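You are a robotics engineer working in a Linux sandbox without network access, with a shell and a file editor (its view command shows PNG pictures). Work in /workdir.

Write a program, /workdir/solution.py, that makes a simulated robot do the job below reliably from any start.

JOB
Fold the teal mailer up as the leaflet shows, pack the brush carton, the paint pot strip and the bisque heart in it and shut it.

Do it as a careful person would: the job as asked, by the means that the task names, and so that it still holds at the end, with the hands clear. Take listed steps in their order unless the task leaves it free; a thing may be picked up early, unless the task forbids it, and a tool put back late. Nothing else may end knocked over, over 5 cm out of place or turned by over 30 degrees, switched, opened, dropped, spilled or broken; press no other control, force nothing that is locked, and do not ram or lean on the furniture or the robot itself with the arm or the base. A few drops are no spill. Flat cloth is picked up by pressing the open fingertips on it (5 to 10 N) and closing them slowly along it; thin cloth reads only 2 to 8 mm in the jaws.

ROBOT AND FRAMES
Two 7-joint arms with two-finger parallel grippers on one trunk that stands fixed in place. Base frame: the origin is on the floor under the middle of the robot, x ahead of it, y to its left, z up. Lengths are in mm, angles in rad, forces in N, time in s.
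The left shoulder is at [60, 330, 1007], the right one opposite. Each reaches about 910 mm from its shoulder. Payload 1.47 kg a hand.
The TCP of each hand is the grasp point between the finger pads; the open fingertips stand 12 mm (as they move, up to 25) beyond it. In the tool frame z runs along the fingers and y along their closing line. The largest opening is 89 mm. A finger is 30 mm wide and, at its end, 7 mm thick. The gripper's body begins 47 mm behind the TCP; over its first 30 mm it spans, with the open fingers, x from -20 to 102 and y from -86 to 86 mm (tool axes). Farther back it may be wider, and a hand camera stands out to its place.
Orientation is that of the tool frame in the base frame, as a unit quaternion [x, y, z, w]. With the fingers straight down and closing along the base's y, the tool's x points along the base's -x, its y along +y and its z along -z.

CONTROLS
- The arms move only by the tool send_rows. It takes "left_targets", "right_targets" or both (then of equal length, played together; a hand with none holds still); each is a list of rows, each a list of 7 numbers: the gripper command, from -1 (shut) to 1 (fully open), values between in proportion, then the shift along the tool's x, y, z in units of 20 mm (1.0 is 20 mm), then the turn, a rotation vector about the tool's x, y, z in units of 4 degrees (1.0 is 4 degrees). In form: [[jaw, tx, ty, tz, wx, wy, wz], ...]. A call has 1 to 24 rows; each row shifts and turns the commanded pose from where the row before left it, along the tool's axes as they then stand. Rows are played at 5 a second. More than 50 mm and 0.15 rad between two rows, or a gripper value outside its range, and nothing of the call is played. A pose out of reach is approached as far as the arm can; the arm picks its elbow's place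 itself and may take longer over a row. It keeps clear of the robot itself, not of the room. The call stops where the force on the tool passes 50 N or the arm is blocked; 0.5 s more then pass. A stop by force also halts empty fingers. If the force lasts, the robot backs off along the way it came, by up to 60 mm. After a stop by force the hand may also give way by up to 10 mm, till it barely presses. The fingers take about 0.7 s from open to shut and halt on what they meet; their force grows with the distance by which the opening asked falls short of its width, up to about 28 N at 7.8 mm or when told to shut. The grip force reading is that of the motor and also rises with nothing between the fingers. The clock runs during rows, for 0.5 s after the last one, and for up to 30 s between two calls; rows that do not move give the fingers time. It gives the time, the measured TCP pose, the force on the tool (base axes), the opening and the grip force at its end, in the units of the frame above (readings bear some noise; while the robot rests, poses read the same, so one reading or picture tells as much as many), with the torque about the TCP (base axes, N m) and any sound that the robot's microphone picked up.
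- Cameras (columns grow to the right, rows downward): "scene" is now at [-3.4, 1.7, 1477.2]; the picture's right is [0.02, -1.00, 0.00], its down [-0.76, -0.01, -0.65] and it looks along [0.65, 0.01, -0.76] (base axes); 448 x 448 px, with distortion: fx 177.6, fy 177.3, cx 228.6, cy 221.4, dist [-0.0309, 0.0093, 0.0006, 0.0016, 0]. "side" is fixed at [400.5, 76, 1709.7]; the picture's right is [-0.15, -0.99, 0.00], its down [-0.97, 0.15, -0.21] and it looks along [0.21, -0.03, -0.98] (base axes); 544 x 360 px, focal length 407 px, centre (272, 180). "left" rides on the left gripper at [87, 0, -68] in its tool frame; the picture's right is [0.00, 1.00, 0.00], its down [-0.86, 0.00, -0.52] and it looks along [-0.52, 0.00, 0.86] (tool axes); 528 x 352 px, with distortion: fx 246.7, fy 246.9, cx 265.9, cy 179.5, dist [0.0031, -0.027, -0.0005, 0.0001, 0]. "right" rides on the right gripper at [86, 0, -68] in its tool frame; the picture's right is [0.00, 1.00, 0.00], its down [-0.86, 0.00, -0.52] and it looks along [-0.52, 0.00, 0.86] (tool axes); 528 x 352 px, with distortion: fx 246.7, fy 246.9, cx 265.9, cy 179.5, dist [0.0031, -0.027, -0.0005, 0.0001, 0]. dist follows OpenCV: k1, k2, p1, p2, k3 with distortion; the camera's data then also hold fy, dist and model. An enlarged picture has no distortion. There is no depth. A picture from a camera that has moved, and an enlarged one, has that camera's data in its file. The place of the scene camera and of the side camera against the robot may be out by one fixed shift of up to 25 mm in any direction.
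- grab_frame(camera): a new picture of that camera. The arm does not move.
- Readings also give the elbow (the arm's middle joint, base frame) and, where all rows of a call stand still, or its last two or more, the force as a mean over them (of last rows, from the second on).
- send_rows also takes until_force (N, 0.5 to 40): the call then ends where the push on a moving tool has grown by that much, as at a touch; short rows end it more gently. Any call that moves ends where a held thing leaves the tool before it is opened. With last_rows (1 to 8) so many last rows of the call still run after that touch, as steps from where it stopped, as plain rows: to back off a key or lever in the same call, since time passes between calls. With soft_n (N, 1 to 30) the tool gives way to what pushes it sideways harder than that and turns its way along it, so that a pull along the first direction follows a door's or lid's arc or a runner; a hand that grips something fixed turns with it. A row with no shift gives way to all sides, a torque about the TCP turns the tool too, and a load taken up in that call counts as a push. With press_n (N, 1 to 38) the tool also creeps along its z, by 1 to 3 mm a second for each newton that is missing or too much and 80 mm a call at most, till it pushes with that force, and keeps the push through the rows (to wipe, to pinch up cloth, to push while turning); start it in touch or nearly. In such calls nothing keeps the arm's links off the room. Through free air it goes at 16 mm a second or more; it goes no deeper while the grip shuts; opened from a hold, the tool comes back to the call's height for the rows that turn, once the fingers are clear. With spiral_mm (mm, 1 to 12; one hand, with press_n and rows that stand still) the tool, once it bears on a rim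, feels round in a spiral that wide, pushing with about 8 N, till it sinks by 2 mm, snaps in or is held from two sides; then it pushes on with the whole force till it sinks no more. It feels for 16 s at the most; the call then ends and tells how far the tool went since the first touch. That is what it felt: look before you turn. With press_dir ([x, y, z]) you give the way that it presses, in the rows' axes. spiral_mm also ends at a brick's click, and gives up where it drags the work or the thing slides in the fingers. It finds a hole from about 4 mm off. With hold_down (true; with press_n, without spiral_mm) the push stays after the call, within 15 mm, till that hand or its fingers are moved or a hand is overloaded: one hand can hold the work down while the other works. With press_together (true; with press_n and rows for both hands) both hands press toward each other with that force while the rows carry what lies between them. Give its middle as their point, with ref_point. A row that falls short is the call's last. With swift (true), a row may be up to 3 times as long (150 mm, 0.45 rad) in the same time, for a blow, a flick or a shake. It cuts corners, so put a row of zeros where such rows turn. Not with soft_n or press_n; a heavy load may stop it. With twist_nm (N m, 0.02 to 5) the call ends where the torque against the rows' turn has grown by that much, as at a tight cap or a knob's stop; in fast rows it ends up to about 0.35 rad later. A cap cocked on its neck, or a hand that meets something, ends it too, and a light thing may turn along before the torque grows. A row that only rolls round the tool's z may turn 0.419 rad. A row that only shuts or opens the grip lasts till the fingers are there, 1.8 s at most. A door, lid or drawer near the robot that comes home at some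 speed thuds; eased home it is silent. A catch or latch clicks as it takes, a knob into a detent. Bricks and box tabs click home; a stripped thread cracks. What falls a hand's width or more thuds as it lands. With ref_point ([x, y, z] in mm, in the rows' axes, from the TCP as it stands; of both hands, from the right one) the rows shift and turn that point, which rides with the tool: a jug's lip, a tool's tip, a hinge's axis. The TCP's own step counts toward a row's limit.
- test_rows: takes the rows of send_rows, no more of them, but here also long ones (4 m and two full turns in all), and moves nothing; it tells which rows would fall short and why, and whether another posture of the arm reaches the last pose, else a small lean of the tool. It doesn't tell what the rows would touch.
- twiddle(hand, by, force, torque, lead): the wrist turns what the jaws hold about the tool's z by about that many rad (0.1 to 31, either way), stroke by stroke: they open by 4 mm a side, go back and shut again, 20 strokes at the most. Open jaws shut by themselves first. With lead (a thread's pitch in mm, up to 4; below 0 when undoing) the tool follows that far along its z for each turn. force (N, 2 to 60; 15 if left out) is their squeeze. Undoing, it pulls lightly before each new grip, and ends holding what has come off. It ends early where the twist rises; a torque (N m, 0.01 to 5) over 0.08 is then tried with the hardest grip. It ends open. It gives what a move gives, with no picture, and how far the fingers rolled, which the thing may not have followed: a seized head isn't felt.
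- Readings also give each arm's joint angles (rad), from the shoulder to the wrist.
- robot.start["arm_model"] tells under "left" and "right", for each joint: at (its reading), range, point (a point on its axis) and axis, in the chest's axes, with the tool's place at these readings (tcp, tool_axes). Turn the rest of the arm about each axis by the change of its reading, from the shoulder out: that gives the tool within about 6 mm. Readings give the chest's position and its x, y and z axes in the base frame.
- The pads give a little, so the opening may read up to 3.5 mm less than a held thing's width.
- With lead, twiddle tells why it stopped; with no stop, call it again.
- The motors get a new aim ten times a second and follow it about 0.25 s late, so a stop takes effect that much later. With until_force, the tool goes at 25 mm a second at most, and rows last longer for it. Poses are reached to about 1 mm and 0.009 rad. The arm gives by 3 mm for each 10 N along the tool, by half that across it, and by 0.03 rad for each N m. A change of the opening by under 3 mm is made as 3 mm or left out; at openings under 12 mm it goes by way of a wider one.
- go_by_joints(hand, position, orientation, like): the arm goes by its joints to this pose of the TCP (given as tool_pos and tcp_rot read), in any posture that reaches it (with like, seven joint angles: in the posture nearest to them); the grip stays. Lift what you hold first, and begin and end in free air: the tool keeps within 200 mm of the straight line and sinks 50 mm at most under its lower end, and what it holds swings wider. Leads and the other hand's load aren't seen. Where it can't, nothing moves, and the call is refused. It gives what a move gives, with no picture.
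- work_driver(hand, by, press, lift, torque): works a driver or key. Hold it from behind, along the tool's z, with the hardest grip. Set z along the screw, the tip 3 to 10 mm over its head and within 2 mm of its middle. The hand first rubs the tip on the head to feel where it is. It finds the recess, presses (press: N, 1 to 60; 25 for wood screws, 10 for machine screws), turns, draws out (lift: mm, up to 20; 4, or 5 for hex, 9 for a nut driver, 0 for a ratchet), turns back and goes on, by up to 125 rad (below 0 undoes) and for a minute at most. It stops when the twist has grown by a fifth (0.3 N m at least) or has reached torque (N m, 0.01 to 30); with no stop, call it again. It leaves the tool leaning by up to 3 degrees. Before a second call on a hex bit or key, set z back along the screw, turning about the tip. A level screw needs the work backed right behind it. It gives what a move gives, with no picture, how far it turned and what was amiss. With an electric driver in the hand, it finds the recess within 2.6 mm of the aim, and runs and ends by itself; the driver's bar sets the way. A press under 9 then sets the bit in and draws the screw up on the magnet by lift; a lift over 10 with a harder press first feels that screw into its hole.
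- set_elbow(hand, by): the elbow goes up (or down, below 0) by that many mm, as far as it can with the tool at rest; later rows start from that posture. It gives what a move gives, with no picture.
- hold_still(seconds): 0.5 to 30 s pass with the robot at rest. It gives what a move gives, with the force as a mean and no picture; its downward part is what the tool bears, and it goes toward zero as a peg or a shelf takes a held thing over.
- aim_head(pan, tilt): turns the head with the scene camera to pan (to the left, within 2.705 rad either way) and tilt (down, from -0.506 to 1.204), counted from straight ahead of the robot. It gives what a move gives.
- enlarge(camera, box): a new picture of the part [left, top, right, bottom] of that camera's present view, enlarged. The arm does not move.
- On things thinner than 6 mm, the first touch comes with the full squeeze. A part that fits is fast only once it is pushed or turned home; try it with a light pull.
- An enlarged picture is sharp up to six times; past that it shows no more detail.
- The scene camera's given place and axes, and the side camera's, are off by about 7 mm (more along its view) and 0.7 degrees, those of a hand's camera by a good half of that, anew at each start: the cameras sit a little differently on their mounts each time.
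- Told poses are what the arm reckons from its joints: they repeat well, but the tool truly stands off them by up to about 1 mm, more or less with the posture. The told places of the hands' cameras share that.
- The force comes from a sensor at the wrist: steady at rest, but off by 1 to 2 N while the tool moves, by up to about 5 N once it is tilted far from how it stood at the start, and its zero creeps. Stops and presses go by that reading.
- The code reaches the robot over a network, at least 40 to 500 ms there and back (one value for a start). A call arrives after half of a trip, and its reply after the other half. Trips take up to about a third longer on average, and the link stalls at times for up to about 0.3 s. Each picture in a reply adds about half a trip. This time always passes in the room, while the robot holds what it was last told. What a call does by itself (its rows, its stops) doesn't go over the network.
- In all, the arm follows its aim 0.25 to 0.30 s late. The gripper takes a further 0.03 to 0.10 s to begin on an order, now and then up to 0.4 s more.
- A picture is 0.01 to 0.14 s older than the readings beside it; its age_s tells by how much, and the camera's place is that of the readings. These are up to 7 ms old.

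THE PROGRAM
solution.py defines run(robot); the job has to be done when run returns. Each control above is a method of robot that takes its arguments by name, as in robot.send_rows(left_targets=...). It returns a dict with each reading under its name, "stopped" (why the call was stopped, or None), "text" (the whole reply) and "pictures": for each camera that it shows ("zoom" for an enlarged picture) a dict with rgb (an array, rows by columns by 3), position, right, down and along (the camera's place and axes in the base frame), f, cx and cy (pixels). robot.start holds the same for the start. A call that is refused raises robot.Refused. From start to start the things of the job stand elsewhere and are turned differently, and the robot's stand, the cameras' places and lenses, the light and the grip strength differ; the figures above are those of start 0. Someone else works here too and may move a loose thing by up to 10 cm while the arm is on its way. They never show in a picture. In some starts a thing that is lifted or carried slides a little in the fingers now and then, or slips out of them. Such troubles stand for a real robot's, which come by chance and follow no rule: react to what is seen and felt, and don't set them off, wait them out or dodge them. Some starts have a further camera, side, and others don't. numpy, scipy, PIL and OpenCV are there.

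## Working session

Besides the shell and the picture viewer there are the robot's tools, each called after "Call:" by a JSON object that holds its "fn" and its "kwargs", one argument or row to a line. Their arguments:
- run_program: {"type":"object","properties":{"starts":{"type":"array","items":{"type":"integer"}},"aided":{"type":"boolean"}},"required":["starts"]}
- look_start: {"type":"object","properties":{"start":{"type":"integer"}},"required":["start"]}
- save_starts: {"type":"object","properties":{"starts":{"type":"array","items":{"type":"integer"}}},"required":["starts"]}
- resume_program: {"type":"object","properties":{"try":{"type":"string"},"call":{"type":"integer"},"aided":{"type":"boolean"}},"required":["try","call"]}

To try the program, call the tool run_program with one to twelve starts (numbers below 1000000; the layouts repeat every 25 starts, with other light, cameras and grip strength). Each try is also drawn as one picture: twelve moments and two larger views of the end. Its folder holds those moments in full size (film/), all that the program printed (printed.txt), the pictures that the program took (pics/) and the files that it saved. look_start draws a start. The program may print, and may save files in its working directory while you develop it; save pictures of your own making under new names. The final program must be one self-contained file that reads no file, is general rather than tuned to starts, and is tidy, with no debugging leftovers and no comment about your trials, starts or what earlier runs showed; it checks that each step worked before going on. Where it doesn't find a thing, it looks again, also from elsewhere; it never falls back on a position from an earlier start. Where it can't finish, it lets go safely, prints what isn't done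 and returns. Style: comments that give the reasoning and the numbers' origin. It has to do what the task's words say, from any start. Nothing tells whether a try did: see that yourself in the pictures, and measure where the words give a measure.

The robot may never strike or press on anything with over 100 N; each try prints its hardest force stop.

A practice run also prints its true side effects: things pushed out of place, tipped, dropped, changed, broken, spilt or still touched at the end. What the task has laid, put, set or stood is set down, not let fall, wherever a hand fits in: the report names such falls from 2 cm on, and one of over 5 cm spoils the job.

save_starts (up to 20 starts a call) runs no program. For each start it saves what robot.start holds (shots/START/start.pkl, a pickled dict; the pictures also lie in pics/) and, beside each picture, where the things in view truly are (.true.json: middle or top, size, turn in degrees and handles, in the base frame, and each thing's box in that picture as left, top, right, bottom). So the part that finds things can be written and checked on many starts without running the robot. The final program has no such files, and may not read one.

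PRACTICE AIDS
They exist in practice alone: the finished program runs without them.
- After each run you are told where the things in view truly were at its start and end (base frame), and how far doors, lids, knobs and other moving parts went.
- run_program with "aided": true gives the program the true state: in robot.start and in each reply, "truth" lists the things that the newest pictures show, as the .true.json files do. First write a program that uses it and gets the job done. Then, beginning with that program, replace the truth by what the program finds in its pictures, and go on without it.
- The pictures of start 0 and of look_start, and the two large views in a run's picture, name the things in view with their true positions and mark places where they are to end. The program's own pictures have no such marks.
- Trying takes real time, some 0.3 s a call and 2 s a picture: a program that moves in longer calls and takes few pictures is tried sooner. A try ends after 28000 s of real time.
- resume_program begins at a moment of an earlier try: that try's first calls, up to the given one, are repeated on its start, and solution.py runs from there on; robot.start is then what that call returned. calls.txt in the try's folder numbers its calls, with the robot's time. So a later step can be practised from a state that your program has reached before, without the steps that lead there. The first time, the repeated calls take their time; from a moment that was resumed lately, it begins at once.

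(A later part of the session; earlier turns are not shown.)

```bash
cd /workdir; cat src/p5.py
```

```text
# -------------------------------------------------------------- the job's state

# A free hand's places, out of the way, with its camera on the box.
BESIDE = Pose(-20, 190, 110, 270, 0, 45, 0)
HOME = Pose(-20, 200, FLY_HEIGHT, 270, 0, 55, 0)


class Job:
    """What is known of the scene, and the means to keep that up to date."""

    def __init__(self, robot):
        self.bot = Bot(robot)
        self.eyes = Eyes(self.bot)
        self.left, self.right = self.hands = self.bot.hands
        self.box = self.table = None
        self.places = {}  # where the things lie that have been seen and aren't packed yet
        self.put_in, self.packed = set(), set()  # set down in the box; known to have stayed there
        self.latched = set()  # the hands on whose side the wall's tab has clicked home

    def survey(self):
        views = [self.eyes.view(camera, self.bot.robot.start["pictures"][camera]) for camera in self.eyes.mounts]
        for _ in range(3):
            self.box = locate_blank(self.bot, self.eyes, views)
            views = calibrate(self.bot, self.eyes, self.box)
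            if views:
                break
            self.eyes = Eyes(self.bot)
        else:
            raise Failed("the pictures of the mailer don't agree")
        self.bot.frame = frame_of(self.box)
        middle = np.array([np.mean(Table.X_RANGE), self.box["y"], self.box["z"]])
        found = {thing: find_thing(thing, views, middle, 480) for thing in THINGS}
        self.places = {thing: place for thing, place in found.items() if place}
        self.table = Table(views, self.box, self.places)

    def views(self, margin):
        corners = np.vstack(MAILER.surfaces(self.box)[0])
        middle = (corners.min(0) + corners.max(0)) / 2
        views = [self.eyes.zoom(middle, np.linalg.norm(corners - middle, axis=1).max() + margin),
                 self.eyes.grab("left"), self.eyes.grab("right")]
        for view in views:
            self.table.blot(view)
        return views

    def look(self, expected=()):
        """Measure the box anew. `expected` holds the angles that the last step should have left."""
        self.box.update(expected)
        before, views = dict(self.box), self.views(margin=20)
        track(self.box, views, list(expected))
        if misfit(self.box, views) > 2.5:  # it was moved, or a crease is far from where it should be
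            self.box.update(before)
            views = self.views(margin=130)
            relocate(self.box, views)
            track(self.box, views, [*expected, *(name for name in ("back", "front") if self.box[name] > 20)])
        self.bot.frame = frame_of(self.box)

    def stage(self, x, room, yaw, least_y=85):
        """A place for the box with that much room on its right. It stays left of the robot's
        middle, or the right wrist would come too near the arm's own base in low strokes."""
        return Frame(x, max(least_y, self.table.right + room), self.table.z, yaw)

    def rest(self, hand):
        """A free hand goes beside the box, square to the robot; that is in reach however the box is turned."""
        if hand.pose.z < BESIDE.z - 20:
            hand.go(Pose(y=170, z=BESIDE.z))
        square = self.bot.frame._replace(yaw=0)
        hand.steer(EASY_SWIVEL, hand.to_own(square.pose_to_base(mirrored(BESIDE, hand.side))))

    def look_from_rest(self, expected):
        for hand in self.hands:
            self.rest(hand)
        self.look(expected)

    def is_at(self, frame, along, across, turn):
        x, y, _ = frame.to_local(frame_of(self.box)[:3])
        return abs(x) < along and abs(y) < across and abs(wrap(self.box["yaw"] - frame.yaw)) < turn

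    def retreat(self):
        """Let go, back out the way the fingers point and go home, as far as each of these can be done."""
        low = [hand for hand in self.hands if hand.true_pose.z < FLY_HEIGHT - 10]
        for hand in sorted(low, key=lambda hand: bool(hand.holds or hand.presses)):  # the holder last
            with suppress(Failed):
                if hand.presses:
                    hand.lift_off()
                hand.sync()
                if hand.holds in THINGS and hand.width > hand.aim.w + 2:
                    hand.set_down()
            with suppress(Failed):
                hand.holds = None
                if hand.width > hand.aim.w + 1:  # something is between the jaws
                    hand.go(opened(hand.pose, min(OPEN, hand.width + 14)), step=OPEN)
                hand.go(backed(hand.pose, 90), step=15)
            with suppress(Failed):
                hand.go(Pose(z=max(hand.pose.z, FLY_HEIGHT)))
        self.go_home()

    def fly(self, pose, swivel=EASY_SWIVEL):
        for hand in sorted(self.hands, key=lambda hand: hand.pose.y):  # the one in the other's way first
            hand.fly(pose, swivel)
        self.bot.both(Pose())  # a move by joints leaves the jaws as they were

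    def go_home(self):
        if self.box:
            self.bot.frame = frame_of(self.box)._replace(yaw=0)
            self.fly(HOME)
            self.bot.frame = frame_of(self.box)


# ---------------------------------------------------------- front and back wall

# The corners of the shut fingertips in the tool's axes, from their middle.
FINGERTIPS = np.array([(x * a, y * b, z) for a, b, z in ((15, 7, 0), (10, 15, -10)) for x in (-1, 1) for y in (-1, 1)])
# Card springs back to about 0.55 of the angle at which it was held for some seconds (0.5 after
# one second). So a crease that is to stand at 90 is folded to 150 or more and held there.
DWELL = 5


def pushing(hinge, flat, upright, angle, radius, spin, lx, ly):
    """The pose in which the shut fingertips hold a panel at an angle, touching its outside at a
    radius from a point on its crease. The panel points along `flat` at 0 and `upright` at 90."""
    c, s = cos_sin(angle)
    normal = s * flat - c * upright
    foremost = (FINGERTIPS @ tool_axes(spin, lx, ly).T @ normal).min()
    return Pose(*(hinge + radius * (c * flat + s * upright) + (CARD / 2 - foremost) * normal), spin, lx, ly, 0)


def on_back(angle, radius, y, *attitude):
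    return pushing(np.array([WALL_X, y, CARD / 2]), X, Z, angle, radius, *attitude)


def on_front(angle, radius, y, *attitude):
    return pushing(np.array([-WALL_X, y, CARD / 2]), -X, Z, angle, radius, *attitude)


def edge_stage(job):
    """The front wall overhangs by 42 mm, and the right hand has room to hold the floor."""
    return job.stage(job.table.front + 60, 410, 0)


def touch_down(hand):
    """Lower the fingertips till they touch, and give their height."""
    hand.go(Pose(z=-4), step=2, until_force=2)
    return hand.true_pose.z


# The V between a back ear and a wing; a fingertip on the table fits in it with 2 mm to spare.
NOTCH = Pose(106.5, 114, 8, 450, 0, 0, 0)


def drag_by_notches(job, goal):
    """A fingertip in each notch cages the blank without squeezing it. Slowly, or they ride up on it."""
    job.bot.both(NOTCH._replace(z=60))
    for hand in job.hands:
        hand.steer(0)
    before = job.bot.frame
    job.look()
    if not job.is_at(before, 15, 15, 8):  # someone has moved it
        return
    job.bot.both(NOTCH)
    for hand in job.hands:
        if touch_down(hand) > 0.6 * CARD:  # on the card: try a little further out
            hand.go(Pose(z=NOTCH.z), Pose(y=NOTCH.y + 4))
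            touch_down(hand)
        hand.go(Pose(z=hand.pose.z + 0.3))
    x, y = goal[:2] + 5 * unit(np.subtract(goal, job.bot.frame)[:2])  # further by the cage's play
    job.bot.sweep(goal._replace(x=x, y=y), job.hands, step=3, turn=1.2)
    job.box.update(goal._asdict())
    job.bot.both(Pose(z=110))


def drag_by_pressing(job, goal):
    """Where the notches are out of reach, or the arms would cross, open fingertips pressed on the
    blank take it along. It slips by about a third, so this only brings it nearer."""
    start = frame_of(job.box)
    turn = np.clip(wrap(goal.yaw - start.yaw), -50, 50)
    middle = np.array([50, 0, 0])
    job.bot.frame = Frame(*start.to_base(middle), -turn / 2)
    job.bot.both(Pose(0, 100, 60, 450, 0, 0, 60), Pose(z=10))
    for hand in job.hands:
        touch_down(hand)
    job.bot.sweep(Frame(*goal.to_base(middle), turn / 2), job.hands, step=4, turn=1.5, press_n=9)
    for hand in job.hands:
        hand.sync()
    job.bot.both(Pose(z=110))
    place = start.to_base(middle) * 0.3 + goal.to_base(middle) * 0.7
    yaw = start.yaw + 0.7 * turn
    job.box.update(Frame(*Frame(*place, yaw).to_base(-middle), yaw)._asdict())


def slide_to_edge(job):
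    """Flat card can't be got hold of on a bare table, so the blank goes to the table's edge."""
    goal = edge_stage(job)
    is_there = partial(job.is_at, goal, 6.5, 20, 3.5)  # what the rocking of the next step puts up with
    if is_there():
        return
    job.bot.frame = frame_of(job.box)._replace(yaw=np.clip(wrap(job.box["yaw"]), -30, 30))
    job.fly(NOTCH._replace(x=70, y=170, z=FLY_HEIGHT), swivel=15)
    job.look()
    for _ in range(10):
        job.box["yaw"] = wrap(job.box["yaw"])
        job.bot.frame = frame_of(job.box)
        postures = [hand.arm.posture(hand.to_base(NOTCH._replace(z=110)), 0) for hand in job.hands]
        if abs(job.box["yaw"]) < 40 and all(joints is not None and joints[Arm.ELBOW] > 0.7 for joints in postures):
            drag_by_notches(job, goal)
        else:
            drag_by_pressing(job, goal)
        job.look()
        if is_there():
            return
    raise Failed("the blank doesn't come to the table's edge")


# Leaning far forward, the right hand holds the floor down under the path of the lid.
BACK_HOLD = Pose(-18, 10, 22, 180, -58, 18, 0)


def lift_back_wall(job):
    """Pressing the overhang down rocks the lid up, and a finger slips under it. That finger then
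    swings lid and back wall over together; the wall's crease has the longer lever and gives first."""
    left, right = job.hands
    flat = job.box["back"] < 15
    if flat:
        slide_to_edge(job)
    job.bot.move({left: [Pose(152, 170, 70, 270, 0, 45, 0)], right: [Pose(-107, 25, 40, 180, 0, 0, 0)]})
    left.steer(50)
    right.steer(25)
    if flat:
        right.go(Pose(z=6))
        right.go(Pose(z=-8), step=2)  # about 15 degrees of tilt
    left.go(Pose(152, 150, 24, 270, 0, 72))
    left.go(Pose(y=60))  # under the lid itself, for a wing would bend
    right.go(Pose(z=8), step=3)
    right.go(Pose(z=45), BACK_HOLD._replace(z=55), BACK_HOLD._replace(z=32))
    # The hand turns with the lid, so that the fingertip doesn't slide on it and drag the blank round.
    way = [on_back(angle, 107, 60, *attitude) for angle, *attitude in (
        (35, 248, 6, 83), (45, 240, 10, 83), (57, 228, 14, 81), (70, 217, 18, 77), (90, 205, 20, 72),
        (105, 200, 20, 67), (120, 200, 18, 60), (140, 200, 14, 50))]
    # Tilted by 18 degrees, the blank would slide off the table; so the holder comes down as the lid rises.
    job.bot.move({left: way[:1], right: [BACK_HOLD]}, step=8, turn=4)
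    right.press_on(BACK_HOLD._replace(z=10))
    left.go(*way[1:], step=12)
    job.bot.wait(0.7)
    left.go(*way[-2:0:-1], step=20)
    left.go(Pose(y=170), Pose(135, 170, 70, 360, 10, 35))
    job.look({"back": 64, "lid": 0})


def set_back_wall(job):
    """From behind, low on the wall itself so that the lid's crease stays straight, fold it far over."""
    left, right = job.hands
    if not right.presses:
        right.go(BACK_HOLD._replace(y=60, z=110), BACK_HOLD._replace(z=55))
        right.press_on(BACK_HOLD)
    left.go(Pose(135, 170, 70, 360, 10, 35, 0), Pose(118, 140, 42, 360, 22, 33), Pose(110, 40, 42))
    left.go(*(on_back(angle, radius, y, 360, lx, ly) for angle, radius, y, lx, ly in (
        (70, 50, 38, 22, 33), (95, 48, 35, 20, 30), (115, 46, 30, 12, 25), (135, 46, 25, 5, 20))), step=8)
    left.go(on_back(160, 46, 25, 360, 0, 20), step=4)  # the ears meet the side walls here, and the arm gives
    job.bot.wait(DWELL)
    left.go(*(on_back(angle, 46, 30, 360, lx, 25) for angle, lx in ((135, 5), (115, 12), (95, 20), (75, 23))), step=10)
    left.go(Pose(95, 70, 70, 360, 15, 30), Pose(110, 200, 90))
    right.lift_off()
    job.bot.move({right: [Pose(-60, 20, 70, 180, -30, 10), Pose(-90, 70, 120, 180, -10, 0)],
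                  left: [Pose(), Pose(60, 220, 100, 270, 0, 35)]})
    job.look({"back": 85, "lid": 0})


BEFORE_FRONT = Pose(-125, 30, 50, 360, -42, 10, 0)


def lift_front_wall(job):
    """The left hand holds the floor down; the right one comes up under the overhang."""
    left, right = job.hands
    job.bot.move({left: [Pose(60, 220, 100, 270, 0, 35, 0)], right: [Pose(-90, 70, 120, 180, -10, 0, 0)]})
    left.steer(55)
    right.steer(20)
    job.bot.move({left: [Pose(-5, 190, 100, 180, -5, 35), Pose(-5, 45, 50)],
                  right: [Pose(-120, 70, 120, 360, -10, 0), BEFORE_FRONT]})
    left.press_on(Pose(-5, 45, 12))
    right.go(Pose(-123, 30, -30), Pose(x=-98))
    # The radius shrinks as the wall rises, or its top edge would catch under the fingertips.
    way = [on_front(angle, radius, 30, 360, -44, 10) for angle, radius in (
        (-8, 51), (10, 50), (30, 48), (50, 44), (75, 39), (100, 38), (75, 39), (50, 42), (30, 44))]
    right.go(*way[:6], step=8)
    job.bot.wait(0.7)
    right.go(*way[6:], BEFORE_FRONT, step=15)
    left.lift_off()
    job.look({"front": 50})


def set_front_wall(job):
    """With the holder moved back out of its way, the front wall is folded far over."""
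    left, right = job.hands
    if left.pose.y > 100:
        job.bot.move({left: [Pose(0, 150, 100, 180, -5, 35, 0), Pose(5, 55, 60)],
                      right: [Pose(-120, 70, 120, 360, -10, 0, 0), BEFORE_FRONT]})
    left.press_on(Pose(22, 58, 12, 180, -12, 45))
    right.go(*(on_front(angle, radius, 20, 360, -44, 10) for angle, radius in (
        (45, 42), (70, 39), (95, 38), (115, 38), (135, 39))), step=8)
    right.go(on_front(154, 39, 20, 360, -44, 10), step=4)
    job.bot.wait(DWELL)
    right.go(*(on_front(angle, 38, 20, 360, -44, 10) for angle in (135, 115, 95, 75)), step=10)
    right.go(Pose(-100, 40, 90, 360, -30, 10))
    left.lift_off()
    left.go(Pose(0, 130, 100, 180, -5, 35))
    job.rest(left)
    job.look({"front": 80})


# ---------------------------------------------------------- ears and side walls

def take_box(job, hand):
    """Grip the front wall from above, leaning in its plane. That sets it upright, too."""
    if hand.other.holds:
        job.rest(hand)
        let_box_go(job, hand.other)
        job.look()
    hand.go(Pose(-60, 150, 130))  # round the wing
    hand.steer(25 if hand is job.left else -5, Pose(-55, 55, 120, 450, 0, 27, 36))
    hand.go(Pose(x=-49, z=100))
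    hand.go(Pose(-47, 28, 44 if job.put_in else 17))  # above the things, once they are in
    hand.go(Pose(w=0), step=10)
    if not 1 < hand.width < 6:
        raise Failed(f"the front wall is not in the jaws; they read {hand.width:.1f} mm")
    hand.holds = MAILER
    job.box["front"] = 90


def let_box_go(job, hand):
    hand.holds = None
    hand.go(Pose(w=30))
    hand.go(Pose(y=60, z=115), Pose(-65, 150, 130))
    job.rest(hand)


def bring_box(job, holder, goal):
    """The holder slides the box to a place and keeps it there."""
    if holder.holds and job.is_at(goal, 12, 12, 4):
        return
    if not holder.holds:
        if holder is job.right and wrap(job.box["yaw"]) < -30:  # further round than that wrist rolls
            bring_box(job, job.left, goal)
        take_box(job, holder)
    job.rest(holder.other)
    job.bot.sweep(goal, [holder], step=12, turn=4)
    job.box.update(goal._asdict())
    job.rest(holder.other)
    job.look()


def work_depth(job):
    """Well behind the table's edge, and far enough out for the wrists to lie low beside the box."""
    return max(job.table.front + 110, 570)


def side_stage(job, hand):
    """Where a hand works on its side of the box, lying nearly flat. That side is turned towards
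    the robot, more so on the right, where the forearm has to pass in front of the post."""
    return job.stage(work_depth(job), *((415, 20) if hand is job.left else (490, -43, 170)))


# Nearly flat, camera up: the fingers' broad sides lie level and the gripper clears the table.
FLAT = (270, 0, 68)
LOW = Pose(-20, 145, 40, *FLAT, 0)
EAR_Z = 21  # half way up the part of an ear that has its full length


def come_low(job, hand):
    """Get ready for the ears on a hand's side, while the other hand holds the box."""
    bring_box(job, hand.other, side_stage(job, hand))
    if hand.pose.z > BESIDE.z / 2:
        job.rest(hand)
        # With the elbow further in, the wrist would graze the table; further out, the right forearm the post.
        hand.steer(60 if hand is job.left else 40, LOW._replace(y=170, z=100))
    hand.go(LOW)


def fold_front_ear(job, hand):
    """A fingertip goes round the ear's crease and presses it back against the front wall."""
    come_low(job, hand)
    way = [pushing(np.array([-WALL_X - 1, EAR_Y, EAR_Z]), Y, X, angle, radius, *FLAT)
           for angle, radius in ((45, 30), (65, 29), (90, 23), (112, 22), (145, 32), (172, 36))]
    hand.go(Pose(-72, 135, EAR_Z), Pose(y=109))
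    hand.go(Pose(x=-55), *way, step=8)
    job.bot.wait(2)
    hand.go(*way[-2:0:-1], step=15)
    hand.go(Pose(y=135), LOW)
    job.look({f"{hand.name} front ear": 90})


def fold_back_ear(job, hand):
    """Nothing holds the back wall, so the jaws open on the way: one finger stays behind the wall,
    the other takes the ear round, and at last they pinch the two together."""
    come_low(job, hand)

    def jaws(inner, outer, y):
        return Pose((inner + outer) / 2, y, EAR_Z, *FLAT, outer - inner)

    hand.go(Pose(0, 140, 24), Pose(80, 134, EAR_Z), Pose(85, 109))
    hand.go(Pose(55, 109), Pose(32, 111), step=8)  # far out on the ear, or it wedges against the side wall
    hand.go(Pose(18, 102), Pose(14, 94), Pose(21, 93.5), step=8)
    # Keeping towards the wall lifts the ear's corner over the slot in the floor.
    hand.go(jaws(22, 59, 92), jaws(26, 59, 86), jaws(29, 58, 76), step=8)
    hand.go(jaws(32, 51, 68), jaws(34, 49, 54), step=8)
    hand.go(jaws(44, 44, 54), step=20)
    job.bot.wait(0.5)
    hand.go(jaws(33, 49, 54), step=20)
    hand.go(jaws(30, 49, 70), jaws(26, 49.5, 92), step=12)
    hand.go(Pose(y=134), Pose(w=0), LOW)
    job.look({f"{hand.name} back ear": 92})


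# (Y, Z) of the inner and the outer fingertip while the inner wall is rolled over the ears.
# The outer one stays on the outer wall; the inner one keeps to the inner wall's outside.
ROLL = (((53, 78), (85.5, 46)), ((45, 60), (85, 42)), ((47, 43), (85, 36)),
        ((54, 28), (85, 28)), ((56, 19), (85.5, 19)), ((67, 19), (85, 19)))
# The ways into that: from a straight wall that stands up, and from a rolled one that has sprung back.
FROM_STRAIGHT = (((88, 92), (117, 51)), ((66, 91), (93, 50)))
FROM_ROLLED = (((135, 88), (178, 26)), ((85, 88), (128, 26)), ((70, 90), (107, 34)), ((63, 88), (92, 43)))
SIDE_X = -8  # a little forward of the middle, so that the gripper's body clears the lid


def raise_side_wall(hand):
    """The holder tips the box, so that a fingertip gets under the flat wall's end and can stand it up."""
    def under(angle, radius, lean):
        return pushing(np.array([SIDE_X, SIDE_Y, CARD / 2]), Y, Z, angle, radius, 180, 0, lean)

    holder, held = hand.other, hand.other.pose
    hand.go(Pose(y=225, z=30, ly=52))
    holder.go(swung(held, SIDE_Y * Y, -X, 14), step=5, turn=3)  # lifts the wall's end by 68 mm
    hand.go(Pose(y=176, z=18), step=15)
    hand.bot.move({holder: [held], hand: [under(25, 100, 52)]}, step=5, turn=2)
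    hand.go(under(45, 98, 54), under(60, 96, 55), under(75, 95, 55), under(88, 94, 55), step=8)


def latch_side_wall(hand):
    """Pinch the rolled wall, so that its tab stands over the slot, and push it down into that."""
    hand.go(Pose(y=80, w=0), step=30)
    hand.bot.wait(0.5)
    rocks = 0
    while hand.width > 12:  # more than three layers of card: the tab is stuck on the floor
        if (rocks := rocks + 1) > 3:
            raise Failed(f"the side wall doesn't close; the jaws read {hand.width:.1f} mm")
        hand.go(Pose(ly=10), Pose(ly=0), Pose(), turn=2.5)  # rocking, the inner finger lifts it on
    # Pinched, the wall can't slide down. So the inner finger alone wipes it down, 3 mm into its way.
    inside = hand.true_pose.y - hand.width / 2
    hand.go(Pose(y=inside + 15, w=24), step=4)
    hand.go(Pose(z=9), step=2)
    hand.go(Pose(y=inside + 5), step=5)
    hand.go(Pose(z=78))
    hand.go(Pose(0, 79, 68, w=0))
    for force in (6, 10):  # on the wall's top, till the tab clicks
        hand.go(Pose(z=45), step=2, until_force=force)


def fold_side_wall(job, hand):
    """Raise the side wall, roll it over the ears and press its tab into the slot."""
    def jaws(inner, outer):
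        (y, z), (dy, dz) = np.add(inner, outer) / 2, np.subtract(outer, inner)
        return Pose(SIDE_X, y, z, 180, 0, np.degrees(np.arctan2(-dz, dy)), np.hypot(dy, dz))

    wall, top, inner, *ears = (f"{hand.name} {part}" for part in ("wall", "top", "inner", "front ear", "back ear"))
    if job.box[wall] < 70:  # it has come out of its slot, if it was in
        job.latched.discard(hand)
    bring_box(job, hand.other, side_stage(job, hand))
    if job.box["back"] < 81 and job.box[top] < 30 and not job.latched:
        fold_back_ear(job, hand)  # sets the wall upright; where that leans, its ear keeps the tab out of the slot
    job.rest(hand)
    hand.steer(70 if hand is job.left else 35)
    hand.go(Pose(SIDE_X, 215, 100, 180, 0, 45, 0))
    if job.box[top] > 30:
        way_in = FROM_ROLLED
        hand.go(jaws(*way_in[0]))
    else:
        way_in = FROM_STRAIGHT
        raise_side_wall(hand)
    job.box.update({wall: 50, top: 57, inner: 57})  # where they spring back to, unless the tab latches
    clicks = job.bot.clicks
    for fingertips in way_in + ROLL:
        hand.go(jaws(*fingertips), step=5, turn=4)
    latch_side_wall(hand)
    hand.go(Pose(x=-10, z=110), Pose(-20, 150, 130))
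    job.rest(hand)
    if job.bot.clicks > clicks:
        job.latched.add(hand)
    if hand in job.latched:
        job.box.update(dict.fromkeys((wall, top, inner, *ears), 90))
    job.look({wall: job.box[wall]})
```

```bash
cd /workdir; cat src/p1.py
```

```text
"""Fold the teal mailer, pack the three things in it and shut it.

The order is the leaflet's: back and front wall up, ears in, side walls up and
rolled over till their tabs latch, (pack,) wings and tuck flap in, lid shut.
Every step is followed by a look: a jointed model of the mailer is fitted to the
pictures, which gives its place for the next step and the angle of each crease.

Lengths are in mm, angles in degrees, forces in N. The box frame has its origin
on the table under the middle of the mailer's floor, X towards the lid, Y to the
left. Each hand takes its poses in its own version of that frame, which is
mirrored in Y for the right hand, so one routine serves both sides.
"""
import itertools
import re
from collections import namedtuple
from contextlib import suppress
from functools import cache, partial

import cv2
import numpy as np
from scipy import ndimage
from scipy.spatial import cKDTree
from scipy.spatial.transform import Rotation


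class Failed(Exception):
    """A step did not work."""


# ------------------------------------------------------------------- geometry

X, Y, Z = np.eye(3)

# A hand's pose. x, y, z: the middle between the fingertips. spin: the bearing of
# the camera's side, not wrapped, since the wrist only turns from about 165 to 500.
# lx, ly: the lean of the gripper's body from upright towards +X and +Y.
# w: the opening. None keeps a value as it is.
Pose = namedtuple("Pose", "x y z spin lx ly w", defaults=[None] * 7)

OPEN = 88.8  # the jaws' widest opening


def unit(vector):
    return np.asarray(vector, float) / np.linalg.norm(vector)


def rotation(axis, degrees=1.0):
    """Matrix of the turn by degrees * |axis| about the axis."""
    return cv2.Rodrigues(np.radians(degrees) * np.asarray(axis, float))[0]


def cos_sin(degrees):
    return np.cos(np.radians(degrees)), np.sin(np.radians(degrees))


def wrap(degrees, period=360):
    return (degrees + period / 2) % period - period / 2


def tool_axes(spin, lx, ly):
    camera_side = np.array([*cos_sin(spin), 0])
    return rotation([-ly, lx, 0]) @ np.column_stack([camera_side, np.cross(-Z, camera_side), -Z])


def attitude(axes, near):
    """The inverse of tool_axes, with the spin that lies nearest to `near`."""
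    up = -axes[:, 2]
    lx, ly = up[:2] / max(np.hypot(*up[:2]), 1e-9) * np.degrees(np.arccos(min(up[2], 1)))
    camera_side = rotation([ly, -lx, 0]) @ axes[:, 0]
    return near + wrap(np.degrees(np.arctan2(camera_side[1], camera_side[0])) - near), lx, ly


def tip_length(w):
    """From the TCP to the fingertips. The fingers swing on 55 mm links, which
    makes this 12 mm when they are open and 25 mm when they are shut."""
    return np.sqrt(55 ** 2 - (w / 2 - 8.9) ** 2) - 29.8


def tool_place(pose):
    """TCP and tool axes of a pose."""
    axes = tool_axes(*pose[3:6])
    return np.array(pose[:3]) - axes[:, 2] * tip_length(pose[6]), axes


def swung(pose, point, axis, degrees):
    """The pose, carried round a hinge."""
    turn = rotation(axis, degrees)
    tip = point + turn @ (np.array(pose[:3]) - point)
    return Pose(*tip, *attitude(turn @ tool_axes(*pose[3:6]), pose[3]), pose[6])


def opened(pose, w):
    """The pose with another opening, and the TCP left where it is."""
    tcp, axes = tool_place(pose)
    return Pose(*(tcp + axes[:, 2] * tip_length(w)), *pose[3:6], w)


def backed(pose, mm):
    """The pose, drawn back along the fingers."""
    return Pose(*(pose[:3] - mm * tool_axes(*pose[3:6])[:, 2]), *pose[3:])


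def mirrored(pose, side):
    x, y, z, spin, lx, ly, w = pose
    return Pose(x, y, z, spin, lx, ly, w) if side > 0 else Pose(x, -y, z, 360 - spin, lx, -ly, w)


class Frame(namedtuple("Frame", "x y z yaw")):
    """A level frame, given by its origin and heading in the base frame."""

    def to_base(self, points):
        return np.asarray(points, float) @ rotation(Z, self.yaw).T + self[:3]

    def to_local(self, points):
        return (np.asarray(points, float) - self[:3]) @ rotation(Z, self.yaw)

    def pose_to_base(self, pose):
        lean = rotation(Z, self.yaw)[:2, :2] @ pose[4:6]
        return Pose(*self.to_base(pose[:3]), pose[3] + self.yaw, *lean, pose[6])

    def pose_to_local(self, pose):
        lean = rotation(Z, -self.yaw)[:2, :2] @ pose[4:6]
        return Pose(*self.to_local(pose[:3]), pose[3] - self.yaw, *lean, pose[6])


# --------------------------------------------------------------- arms and hands

FLY_HEIGHT = 250  # for moves by joints: 50 mm over the upright lid and the socket post
EASY_SWIVEL = 35  # the elbow's swivel that leaves the most room to the joints' limits


class Arm:
    """One arm's kinematics in the base frame, from the robot's own arm model."""

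    SHOULDER, ELBOW, WRIST = 0, 3, 5  # the joints whose points are these places

    def __init__(self, start, name):
        model, chest = start["arm_model"][name], np.array(start["chest axes"])
        self.at = np.array(model["at"])
        self.low, self.high = np.array(model["range"]).T
        self.points = model["point"] @ chest + start["chest position"]
        self.axes = model["axis"] @ chest
        self.tcp = model["tcp"] @ chest + start["chest position"]
        self.tool = (model["tool_axes"] @ chest).T
        self.shoulder = self.points[self.SHOULDER]

    def forward(self, joints):
        """TCP, tool axes, and a point and the direction of each joint's axis."""
        turn, shift, points, axes = np.eye(3), np.zeros(3), [], []
        for point, axis, angle in zip(self.points, self.axes, np.degrees(joints - self.at)):
            points.append(turn @ point + shift)
            axes.append(turn @ axis)
            turn = turn @ rotation(axis, angle)
            shift = points[-1] - turn @ point
        return turn @ self.tcp + shift, turn @ self.tool, np.array(points), np.array(axes)

    def swivel(self, points):
        """How far the elbow is swung outwards about the line from shoulder to wrist
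        (0 is straight up), and that angle's gradient by the elbow's place, in rad/mm."""
        line = unit(points[self.WRIST] - self.shoulder)
        across = unit(np.cross(Z, line))
        up, out = np.cross(line, across), across * np.sign(self.shoulder[1])
        a, b = (points[self.ELBOW] - self.shoulder) @ np.array([out, up]).T
        return np.degrees(np.arctan2(a, b)), (b * out - a * up) / (a * a + b * b)

    def solve(self, joints, pose, swivel=None):
        """The joint angles nearest to `joints` that give a base-frame pose, and a swivel if one is
        asked for (Newton's method). None where the pose is out of reach."""
        goal, goal_axes = tool_place(pose)
        joints = np.array(joints, float)
        for _ in range(40):
            tcp, tool, points, axes = self.forward(joints)
            error = np.r_[(goal - tcp) / 300, Rotation.from_matrix(goal_axes @ tool.T).as_rotvec()]
            slope = np.vstack([np.cross(axes, tcp - points).T / 300, axes.T])
            if swivel is not None:
                angle, gradient = self.swivel(points)
                elbow = np.cross(axes[:3], points[self.ELBOW] - points[:3]) @ gradient
                error, slope = np.r_[error, np.radians(swivel - angle)], np.vstack([slope, np.r_[elbow, 0, 0, 0, 0]])
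            if np.abs(error).max() < 2e-3:
                return joints
            step = np.linalg.solve(slope.T @ slope + 1e-4 * np.eye(7), slope.T @ error)
            joints += step * min(1, 0.2 / np.abs(step).max())
        return None

    def posture(self, pose, swivel):
        """The everyday posture for a pose: neither shoulder nor wrist flipped over.
        None if out of reach or within 0.15 rad of a joint's limit."""
        roll = np.radians(mirrored(pose, np.sign(self.shoulder[1])).spin - 330)  # the last joint's middle
        for bend in (1.2, -0.6)[:1 + (np.hypot(pose.lx, pose.ly) > 40)]:  # a flat tool may bend the wrist back
            joints = self.solve([-0.8, 0.7, 1.1, 1.7, -0.4, bend, roll], pose, swivel)
            if (joints is not None and joints[1] > 0 and abs(joints[4]) < 2
                    and np.minimum(joints - self.low, self.high - joints).min() > 0.15):
                return joints
        return None


class Hand:
    """One gripper. It takes and tells poses in its own version of bot.frame."""

    def __init__(self, bot, name):
        self.bot, self.name = bot, name
        self.side = 1 if name == "left" else -1
        self.arm = Arm(bot.reply, name)
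        self.holds = None  # what it is meant to have in its jaws
        self.presses = False  # whether it holds the mailer down
        self.aim = Pose(spin=180, w=OPEN)  # the commanded pose, in the base frame
        self.sync()

    def read(self, what):
        return np.array(self.bot.reply[f"{self.name}_{what}"])

    @property
    def width(self):
        return float(self.read("grip_width"))

    @property
    def other(self):
        return self.bot.right if self.side > 0 else self.bot.left

    def to_own(self, pose):
        return mirrored(self.bot.frame.pose_to_local(pose), self.side)

    def to_base(self, pose, after=None):
        """An own pose in the base frame; its gaps are filled from `after`, or the present aim."""
        kept = self.to_own(after or self.aim)
        pose = [old if new is None else new for new, old in zip(pose, kept)]
        return self.bot.frame.pose_to_base(mirrored(pose, self.side))

    def measured(self, w):
        """The measured pose in the base frame, for an opening w."""
        axes = Rotation.from_quat(self.read("tcp_rot")).as_matrix()
        return Pose(*(self.read("tool_pos") + axes[:, 2] * tip_length(w)), *attitude(axes, self.aim.spin), w)

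    @property
    def pose(self):
        return self.to_own(self.aim)

    @property
    def true_pose(self):
        return self.to_own(self.measured(self.width))

    def sync(self):
        self.aim = self.measured(self.aim.w)

    def go(self, *way, **options):
        return self.bot.move({self: way}, **options)

    def jump(self, joints, aim):
        """Go by joints to a base-frame pose."""
        tcp, axes = tool_place(aim)
        self.bot.call("go_by_joints", hand=self.name, position=tcp.tolist(),
                      orientation=Rotation.from_matrix(axes).as_quat().tolist(), like=joints.tolist())
        self.aim = aim

    def fly(self, pose, swivel=EASY_SWIVEL):
        """Go by joints, in the everyday posture, to a high pose, or as near to it as is in easy reach."""
        aim = self.to_base(pose)
        for _ in range(30):
            joints = self.arm.posture(aim, swivel)
            if joints is not None and joints[Arm.ELBOW] > 0.95:  # the elbow stays well bent
                return self.jump(joints, aim)
            x, y = aim[:2] + 15 * unit(self.arm.shoulder[:2] - aim[:2])
            aim = aim._replace(x=x, y=y)
        raise Failed(f"the {self.name} hand cannot get over its work")

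    def steer(self, swivel, pose=Pose()):
        """Go straight to a pose in free air, or stay, and end in the everyday posture with that swivel.
        Rows let the elbow drift, and some strokes need it in a certain place to keep off the joints'
        limits. A move by joints bows out by 25 mm for 0.55 rad, so this goes in shorter steps."""
        goal = self.to_base(pose)
        start, end = self.read("joint angles"), self.arm.posture(goal, swivel)
        if end is not None and np.abs(end - start).max() > 0.1:
            count = int(np.abs(end - start)[:6].max() / 0.5) + 2
            poses = np.linspace(self.aim, goal._replace(w=self.aim.w), count)
            for joints, between in zip(np.linspace(start, end, count)[1:], map(Pose._make, poses[1:])):
                joints = self.arm.solve(joints, between)
                if joints is not None:
                    self.jump(joints, between)
        self.go(self.to_own(goal))

    def press_on(self, pose, force=28):
        """Come down on the pose from above and keep pressing there while the other hand works."""
        self.go(pose._replace(z=pose.z + 12))
        self.go(Pose(z=pose.z - 12), step=3, until_force=15)
        down = tool_axes(*self.aim[3:6]).T @ -Z
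        self.bot.call("send_rows", **{self.name + "_targets": [row(self.aim, self.aim)] * 5},
                      press_n=force, press_dir=down.tolist(), hold_down=True)
        self.sync()
        self.presses = True

    def lift_off(self):
        """End a press. The arm's aim lies some 20 mm below the tool then, so it must rise by more."""
        self.presses = False
        self.go(Pose(z=self.pose.z + 34), step=12)
        self.sync()

    def set_down(self):
        """Lower the thing in the jaws till it stands, and open them by 5 mm a side."""
        self.go(Pose(z=-4), step=2.5, until_force=4)
        self.holds = None
        self.go(opened(self.pose, min(OPEN, self.width + 10)), step=OPEN)

    def balls(self):
        """Balls (x, y, z, radius) that cover the arm and the gripper as they stand."""
        tcp, axes = tool_place(self.measured(self.width))
        points = self.arm.forward(self.read("joint angles"))[2]
        chain = [points[Arm.SHOULDER], points[Arm.ELBOW], points[Arm.WRIST], tcp - 250 * axes[:, 2]]
        links = np.vstack([np.linspace(a, b, 7) for a, b in zip(chain, chain[1:])])
        gripper = gripper_balls(self.width)
        return np.vstack([np.c_[links, np.full(len(links), 85)],
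                          np.c_[gripper[:, :3] @ axes.T + tcp, gripper[:, 3]]])


@cache
def gripper_balls(w):
    """Balls that cover the gripper, in the tool frame. Its sizes are those of the robot's
    description: fingers 30 wide, knuckles out to 86, the body from 47 behind the TCP."""
    tip, knuckle = tip_length(w), 45 + 27 * np.sin(np.pi / 2 * w / OPEN)
    balls = [(0, y, z, 46) for y in (-26, 26) for z in range(-95, -160, -25)]  # body
    balls += [(0, 0, z, 54) for z in range(-175, -280, -25)]  # wrist
    balls += [(88, 0, -68, 28), (108, 0, -100, 36), (72, 0, -135, 32)]  # camera and its bracket
    for s in (1, -1):
        base = (0, s * (w / 2 + 8), tip - 52, 22)
        balls += [(x, s * (w / 2 + 6), z, 15) for x in (-7, 7) for z in np.linspace(tip - 5, tip - 45, 5)]
        balls += list(np.linspace(base, (0, s * knuckle, -62, 24), 3)) + [(0, s * 35, -65, 32)]
    return np.array(balls, float)


def row(start, end):
    """The row of send_rows that leads from one base-frame pose to the next."""
    (p0, axes0), (p1, axes1) = tool_place(start), tool_place(end)
    turn = np.degrees(Rotation.from_matrix(axes0.T @ axes1).as_rotvec())
    return np.r_[np.clip(2 * end[6] / OPEN - 1, -1, 1), axes0.T @ (p1 - p0) / 20, turn / 4].tolist()


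class Bot:
    """The robot: its latest readings, its two hands and the frame that they work in."""

    def __init__(self, robot):
        self.robot, self.reply = robot, robot.start
        self.frame = Frame(0, 0, 0, 0)
        self.left, self.right = Hand(self, "left"), Hand(self, "right")
        self.hands = (self.left, self.right)
        self.clicks = 0

    def call(self, control, **arguments):
        try:
            reply = getattr(self.robot, control)(**arguments)
        except self.robot.Refused as refusal:
            raise Failed(f"the robot refused {control}: {refusal}") from refusal
        self.reply = {**self.reply, **reply}  # pictures come without readings
        self.clicks += bool(re.search("heard.*click", reply["text"]))
        return reply

    def wait(self, seconds):
        self.call("hold_still", seconds=seconds)

    def both(self, *way, **options):
        """Both hands go the same way, as mirror images."""
        return self.move({hand: way for hand in self.hands}, **options)

    def move(self, ways, step=35, turn=8, **options):
        """Take hands through their lists of poses, side by side, by at most `step` mm and `turn`
        degrees a row. Tells whether a touch that was asked for (until_force) ended the move."""
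        goals = {hand: [hand.aim] for hand in ways}
        for poses in itertools.zip_longest(*ways.values(), fillvalue=Pose()):
            for hand, pose in zip(ways, poses):
                goals[hand].append(hand.to_base(pose, after=goals[hand][-1]))
        legs = np.array(list(goals.values()), float).swapaxes(0, 1)[1:]  # leg, hand, pose
        for _ in range(6):
            stop, legs = self.play(list(ways), legs, step, turn, options)
            if not stop:
                return False
            if "as was asked" in stop:
                return True
            # Card that slides through the open jaws is reported like a lost grip; that is no fault.
            if "left the tool" not in stop or any(hand.holds for hand in ways):
                break
        raise Failed(stop)

    def sweep(self, frame, hands, **options):
        """Move the frame to a new place, with hands riding on it."""
        count = int(abs(frame.yaw - self.frame.yaw) / 5) + 1  # arcs, not chords, or two hands would squeeze
        frames = [Frame(*between) for between in np.linspace(self.frame, frame, count + 1)[1:]]
        self.move({hand: [hand.to_own(between.pose_to_base(mirrored(hand.pose, hand.side))) for between in frames]
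                   for hand in hands}, **options)
        self.frame = frame

    def play(self, hands, legs, step, turn, options):
        """Send the rows for the legs. Gives the reason of a stop, if any, and the legs left."""
        track, leg_of_row = [np.array([hand.aim for hand in hands])], []
        for number, leg in enumerate(legs):
            need = max(max(np.linalg.norm(d[:3]) / step, abs(d[6]) / max(step, 3),
                           (abs(d[3]) + np.hypot(*d[4:6])) / turn) for d in leg - track[-1])
            count = max(1, int(np.ceil(need - 1e-6)))
            track += list(np.linspace(track[-1], leg, count + 1)[1:])
            leg_of_row += [number] * count
        for first in range(0, len(leg_of_row), 24):  # a call takes 24 rows at most
            part = np.array(track[first:first + 25]).swapaxes(0, 1)
            rows = {hand.name + "_targets": list(map(row, poses, poses[1:])) for hand, poses in zip(hands, part)}
            stop = self.call("send_rows", **rows, **options)["stopped"]
            if stop:
                found = re.search(r"row (\d+)", stop)
                done = min(int(found[1]) if found else 1, part.shape[1] - 1)
                for hand, poses in zip(hands, part):
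                    hand.aim = Pose(*poses[done])
                    hand.sync()  # a stop makes the measured pose the commanded one
                return stop, legs[leg_of_row[first + done - 1]:]
            for hand, poses in zip(hands, part):
                hand.aim = Pose(*poses[-1])
        for hand in hands:
            miss = np.linalg.norm(tool_place(hand.aim)[0] - hand.read("tool_pos"))
            if miss > 1.5 and np.linalg.norm(hand.read("force")) < 2 and "press_n" not in options:
                hand.sync()  # nothing pushes it aside, so this is where the arm's own aim lies
                if miss > 30:
                    raise Failed(f"the {hand.name} hand fell {miss:.0f} mm short")
        return None, legs[:0]
```

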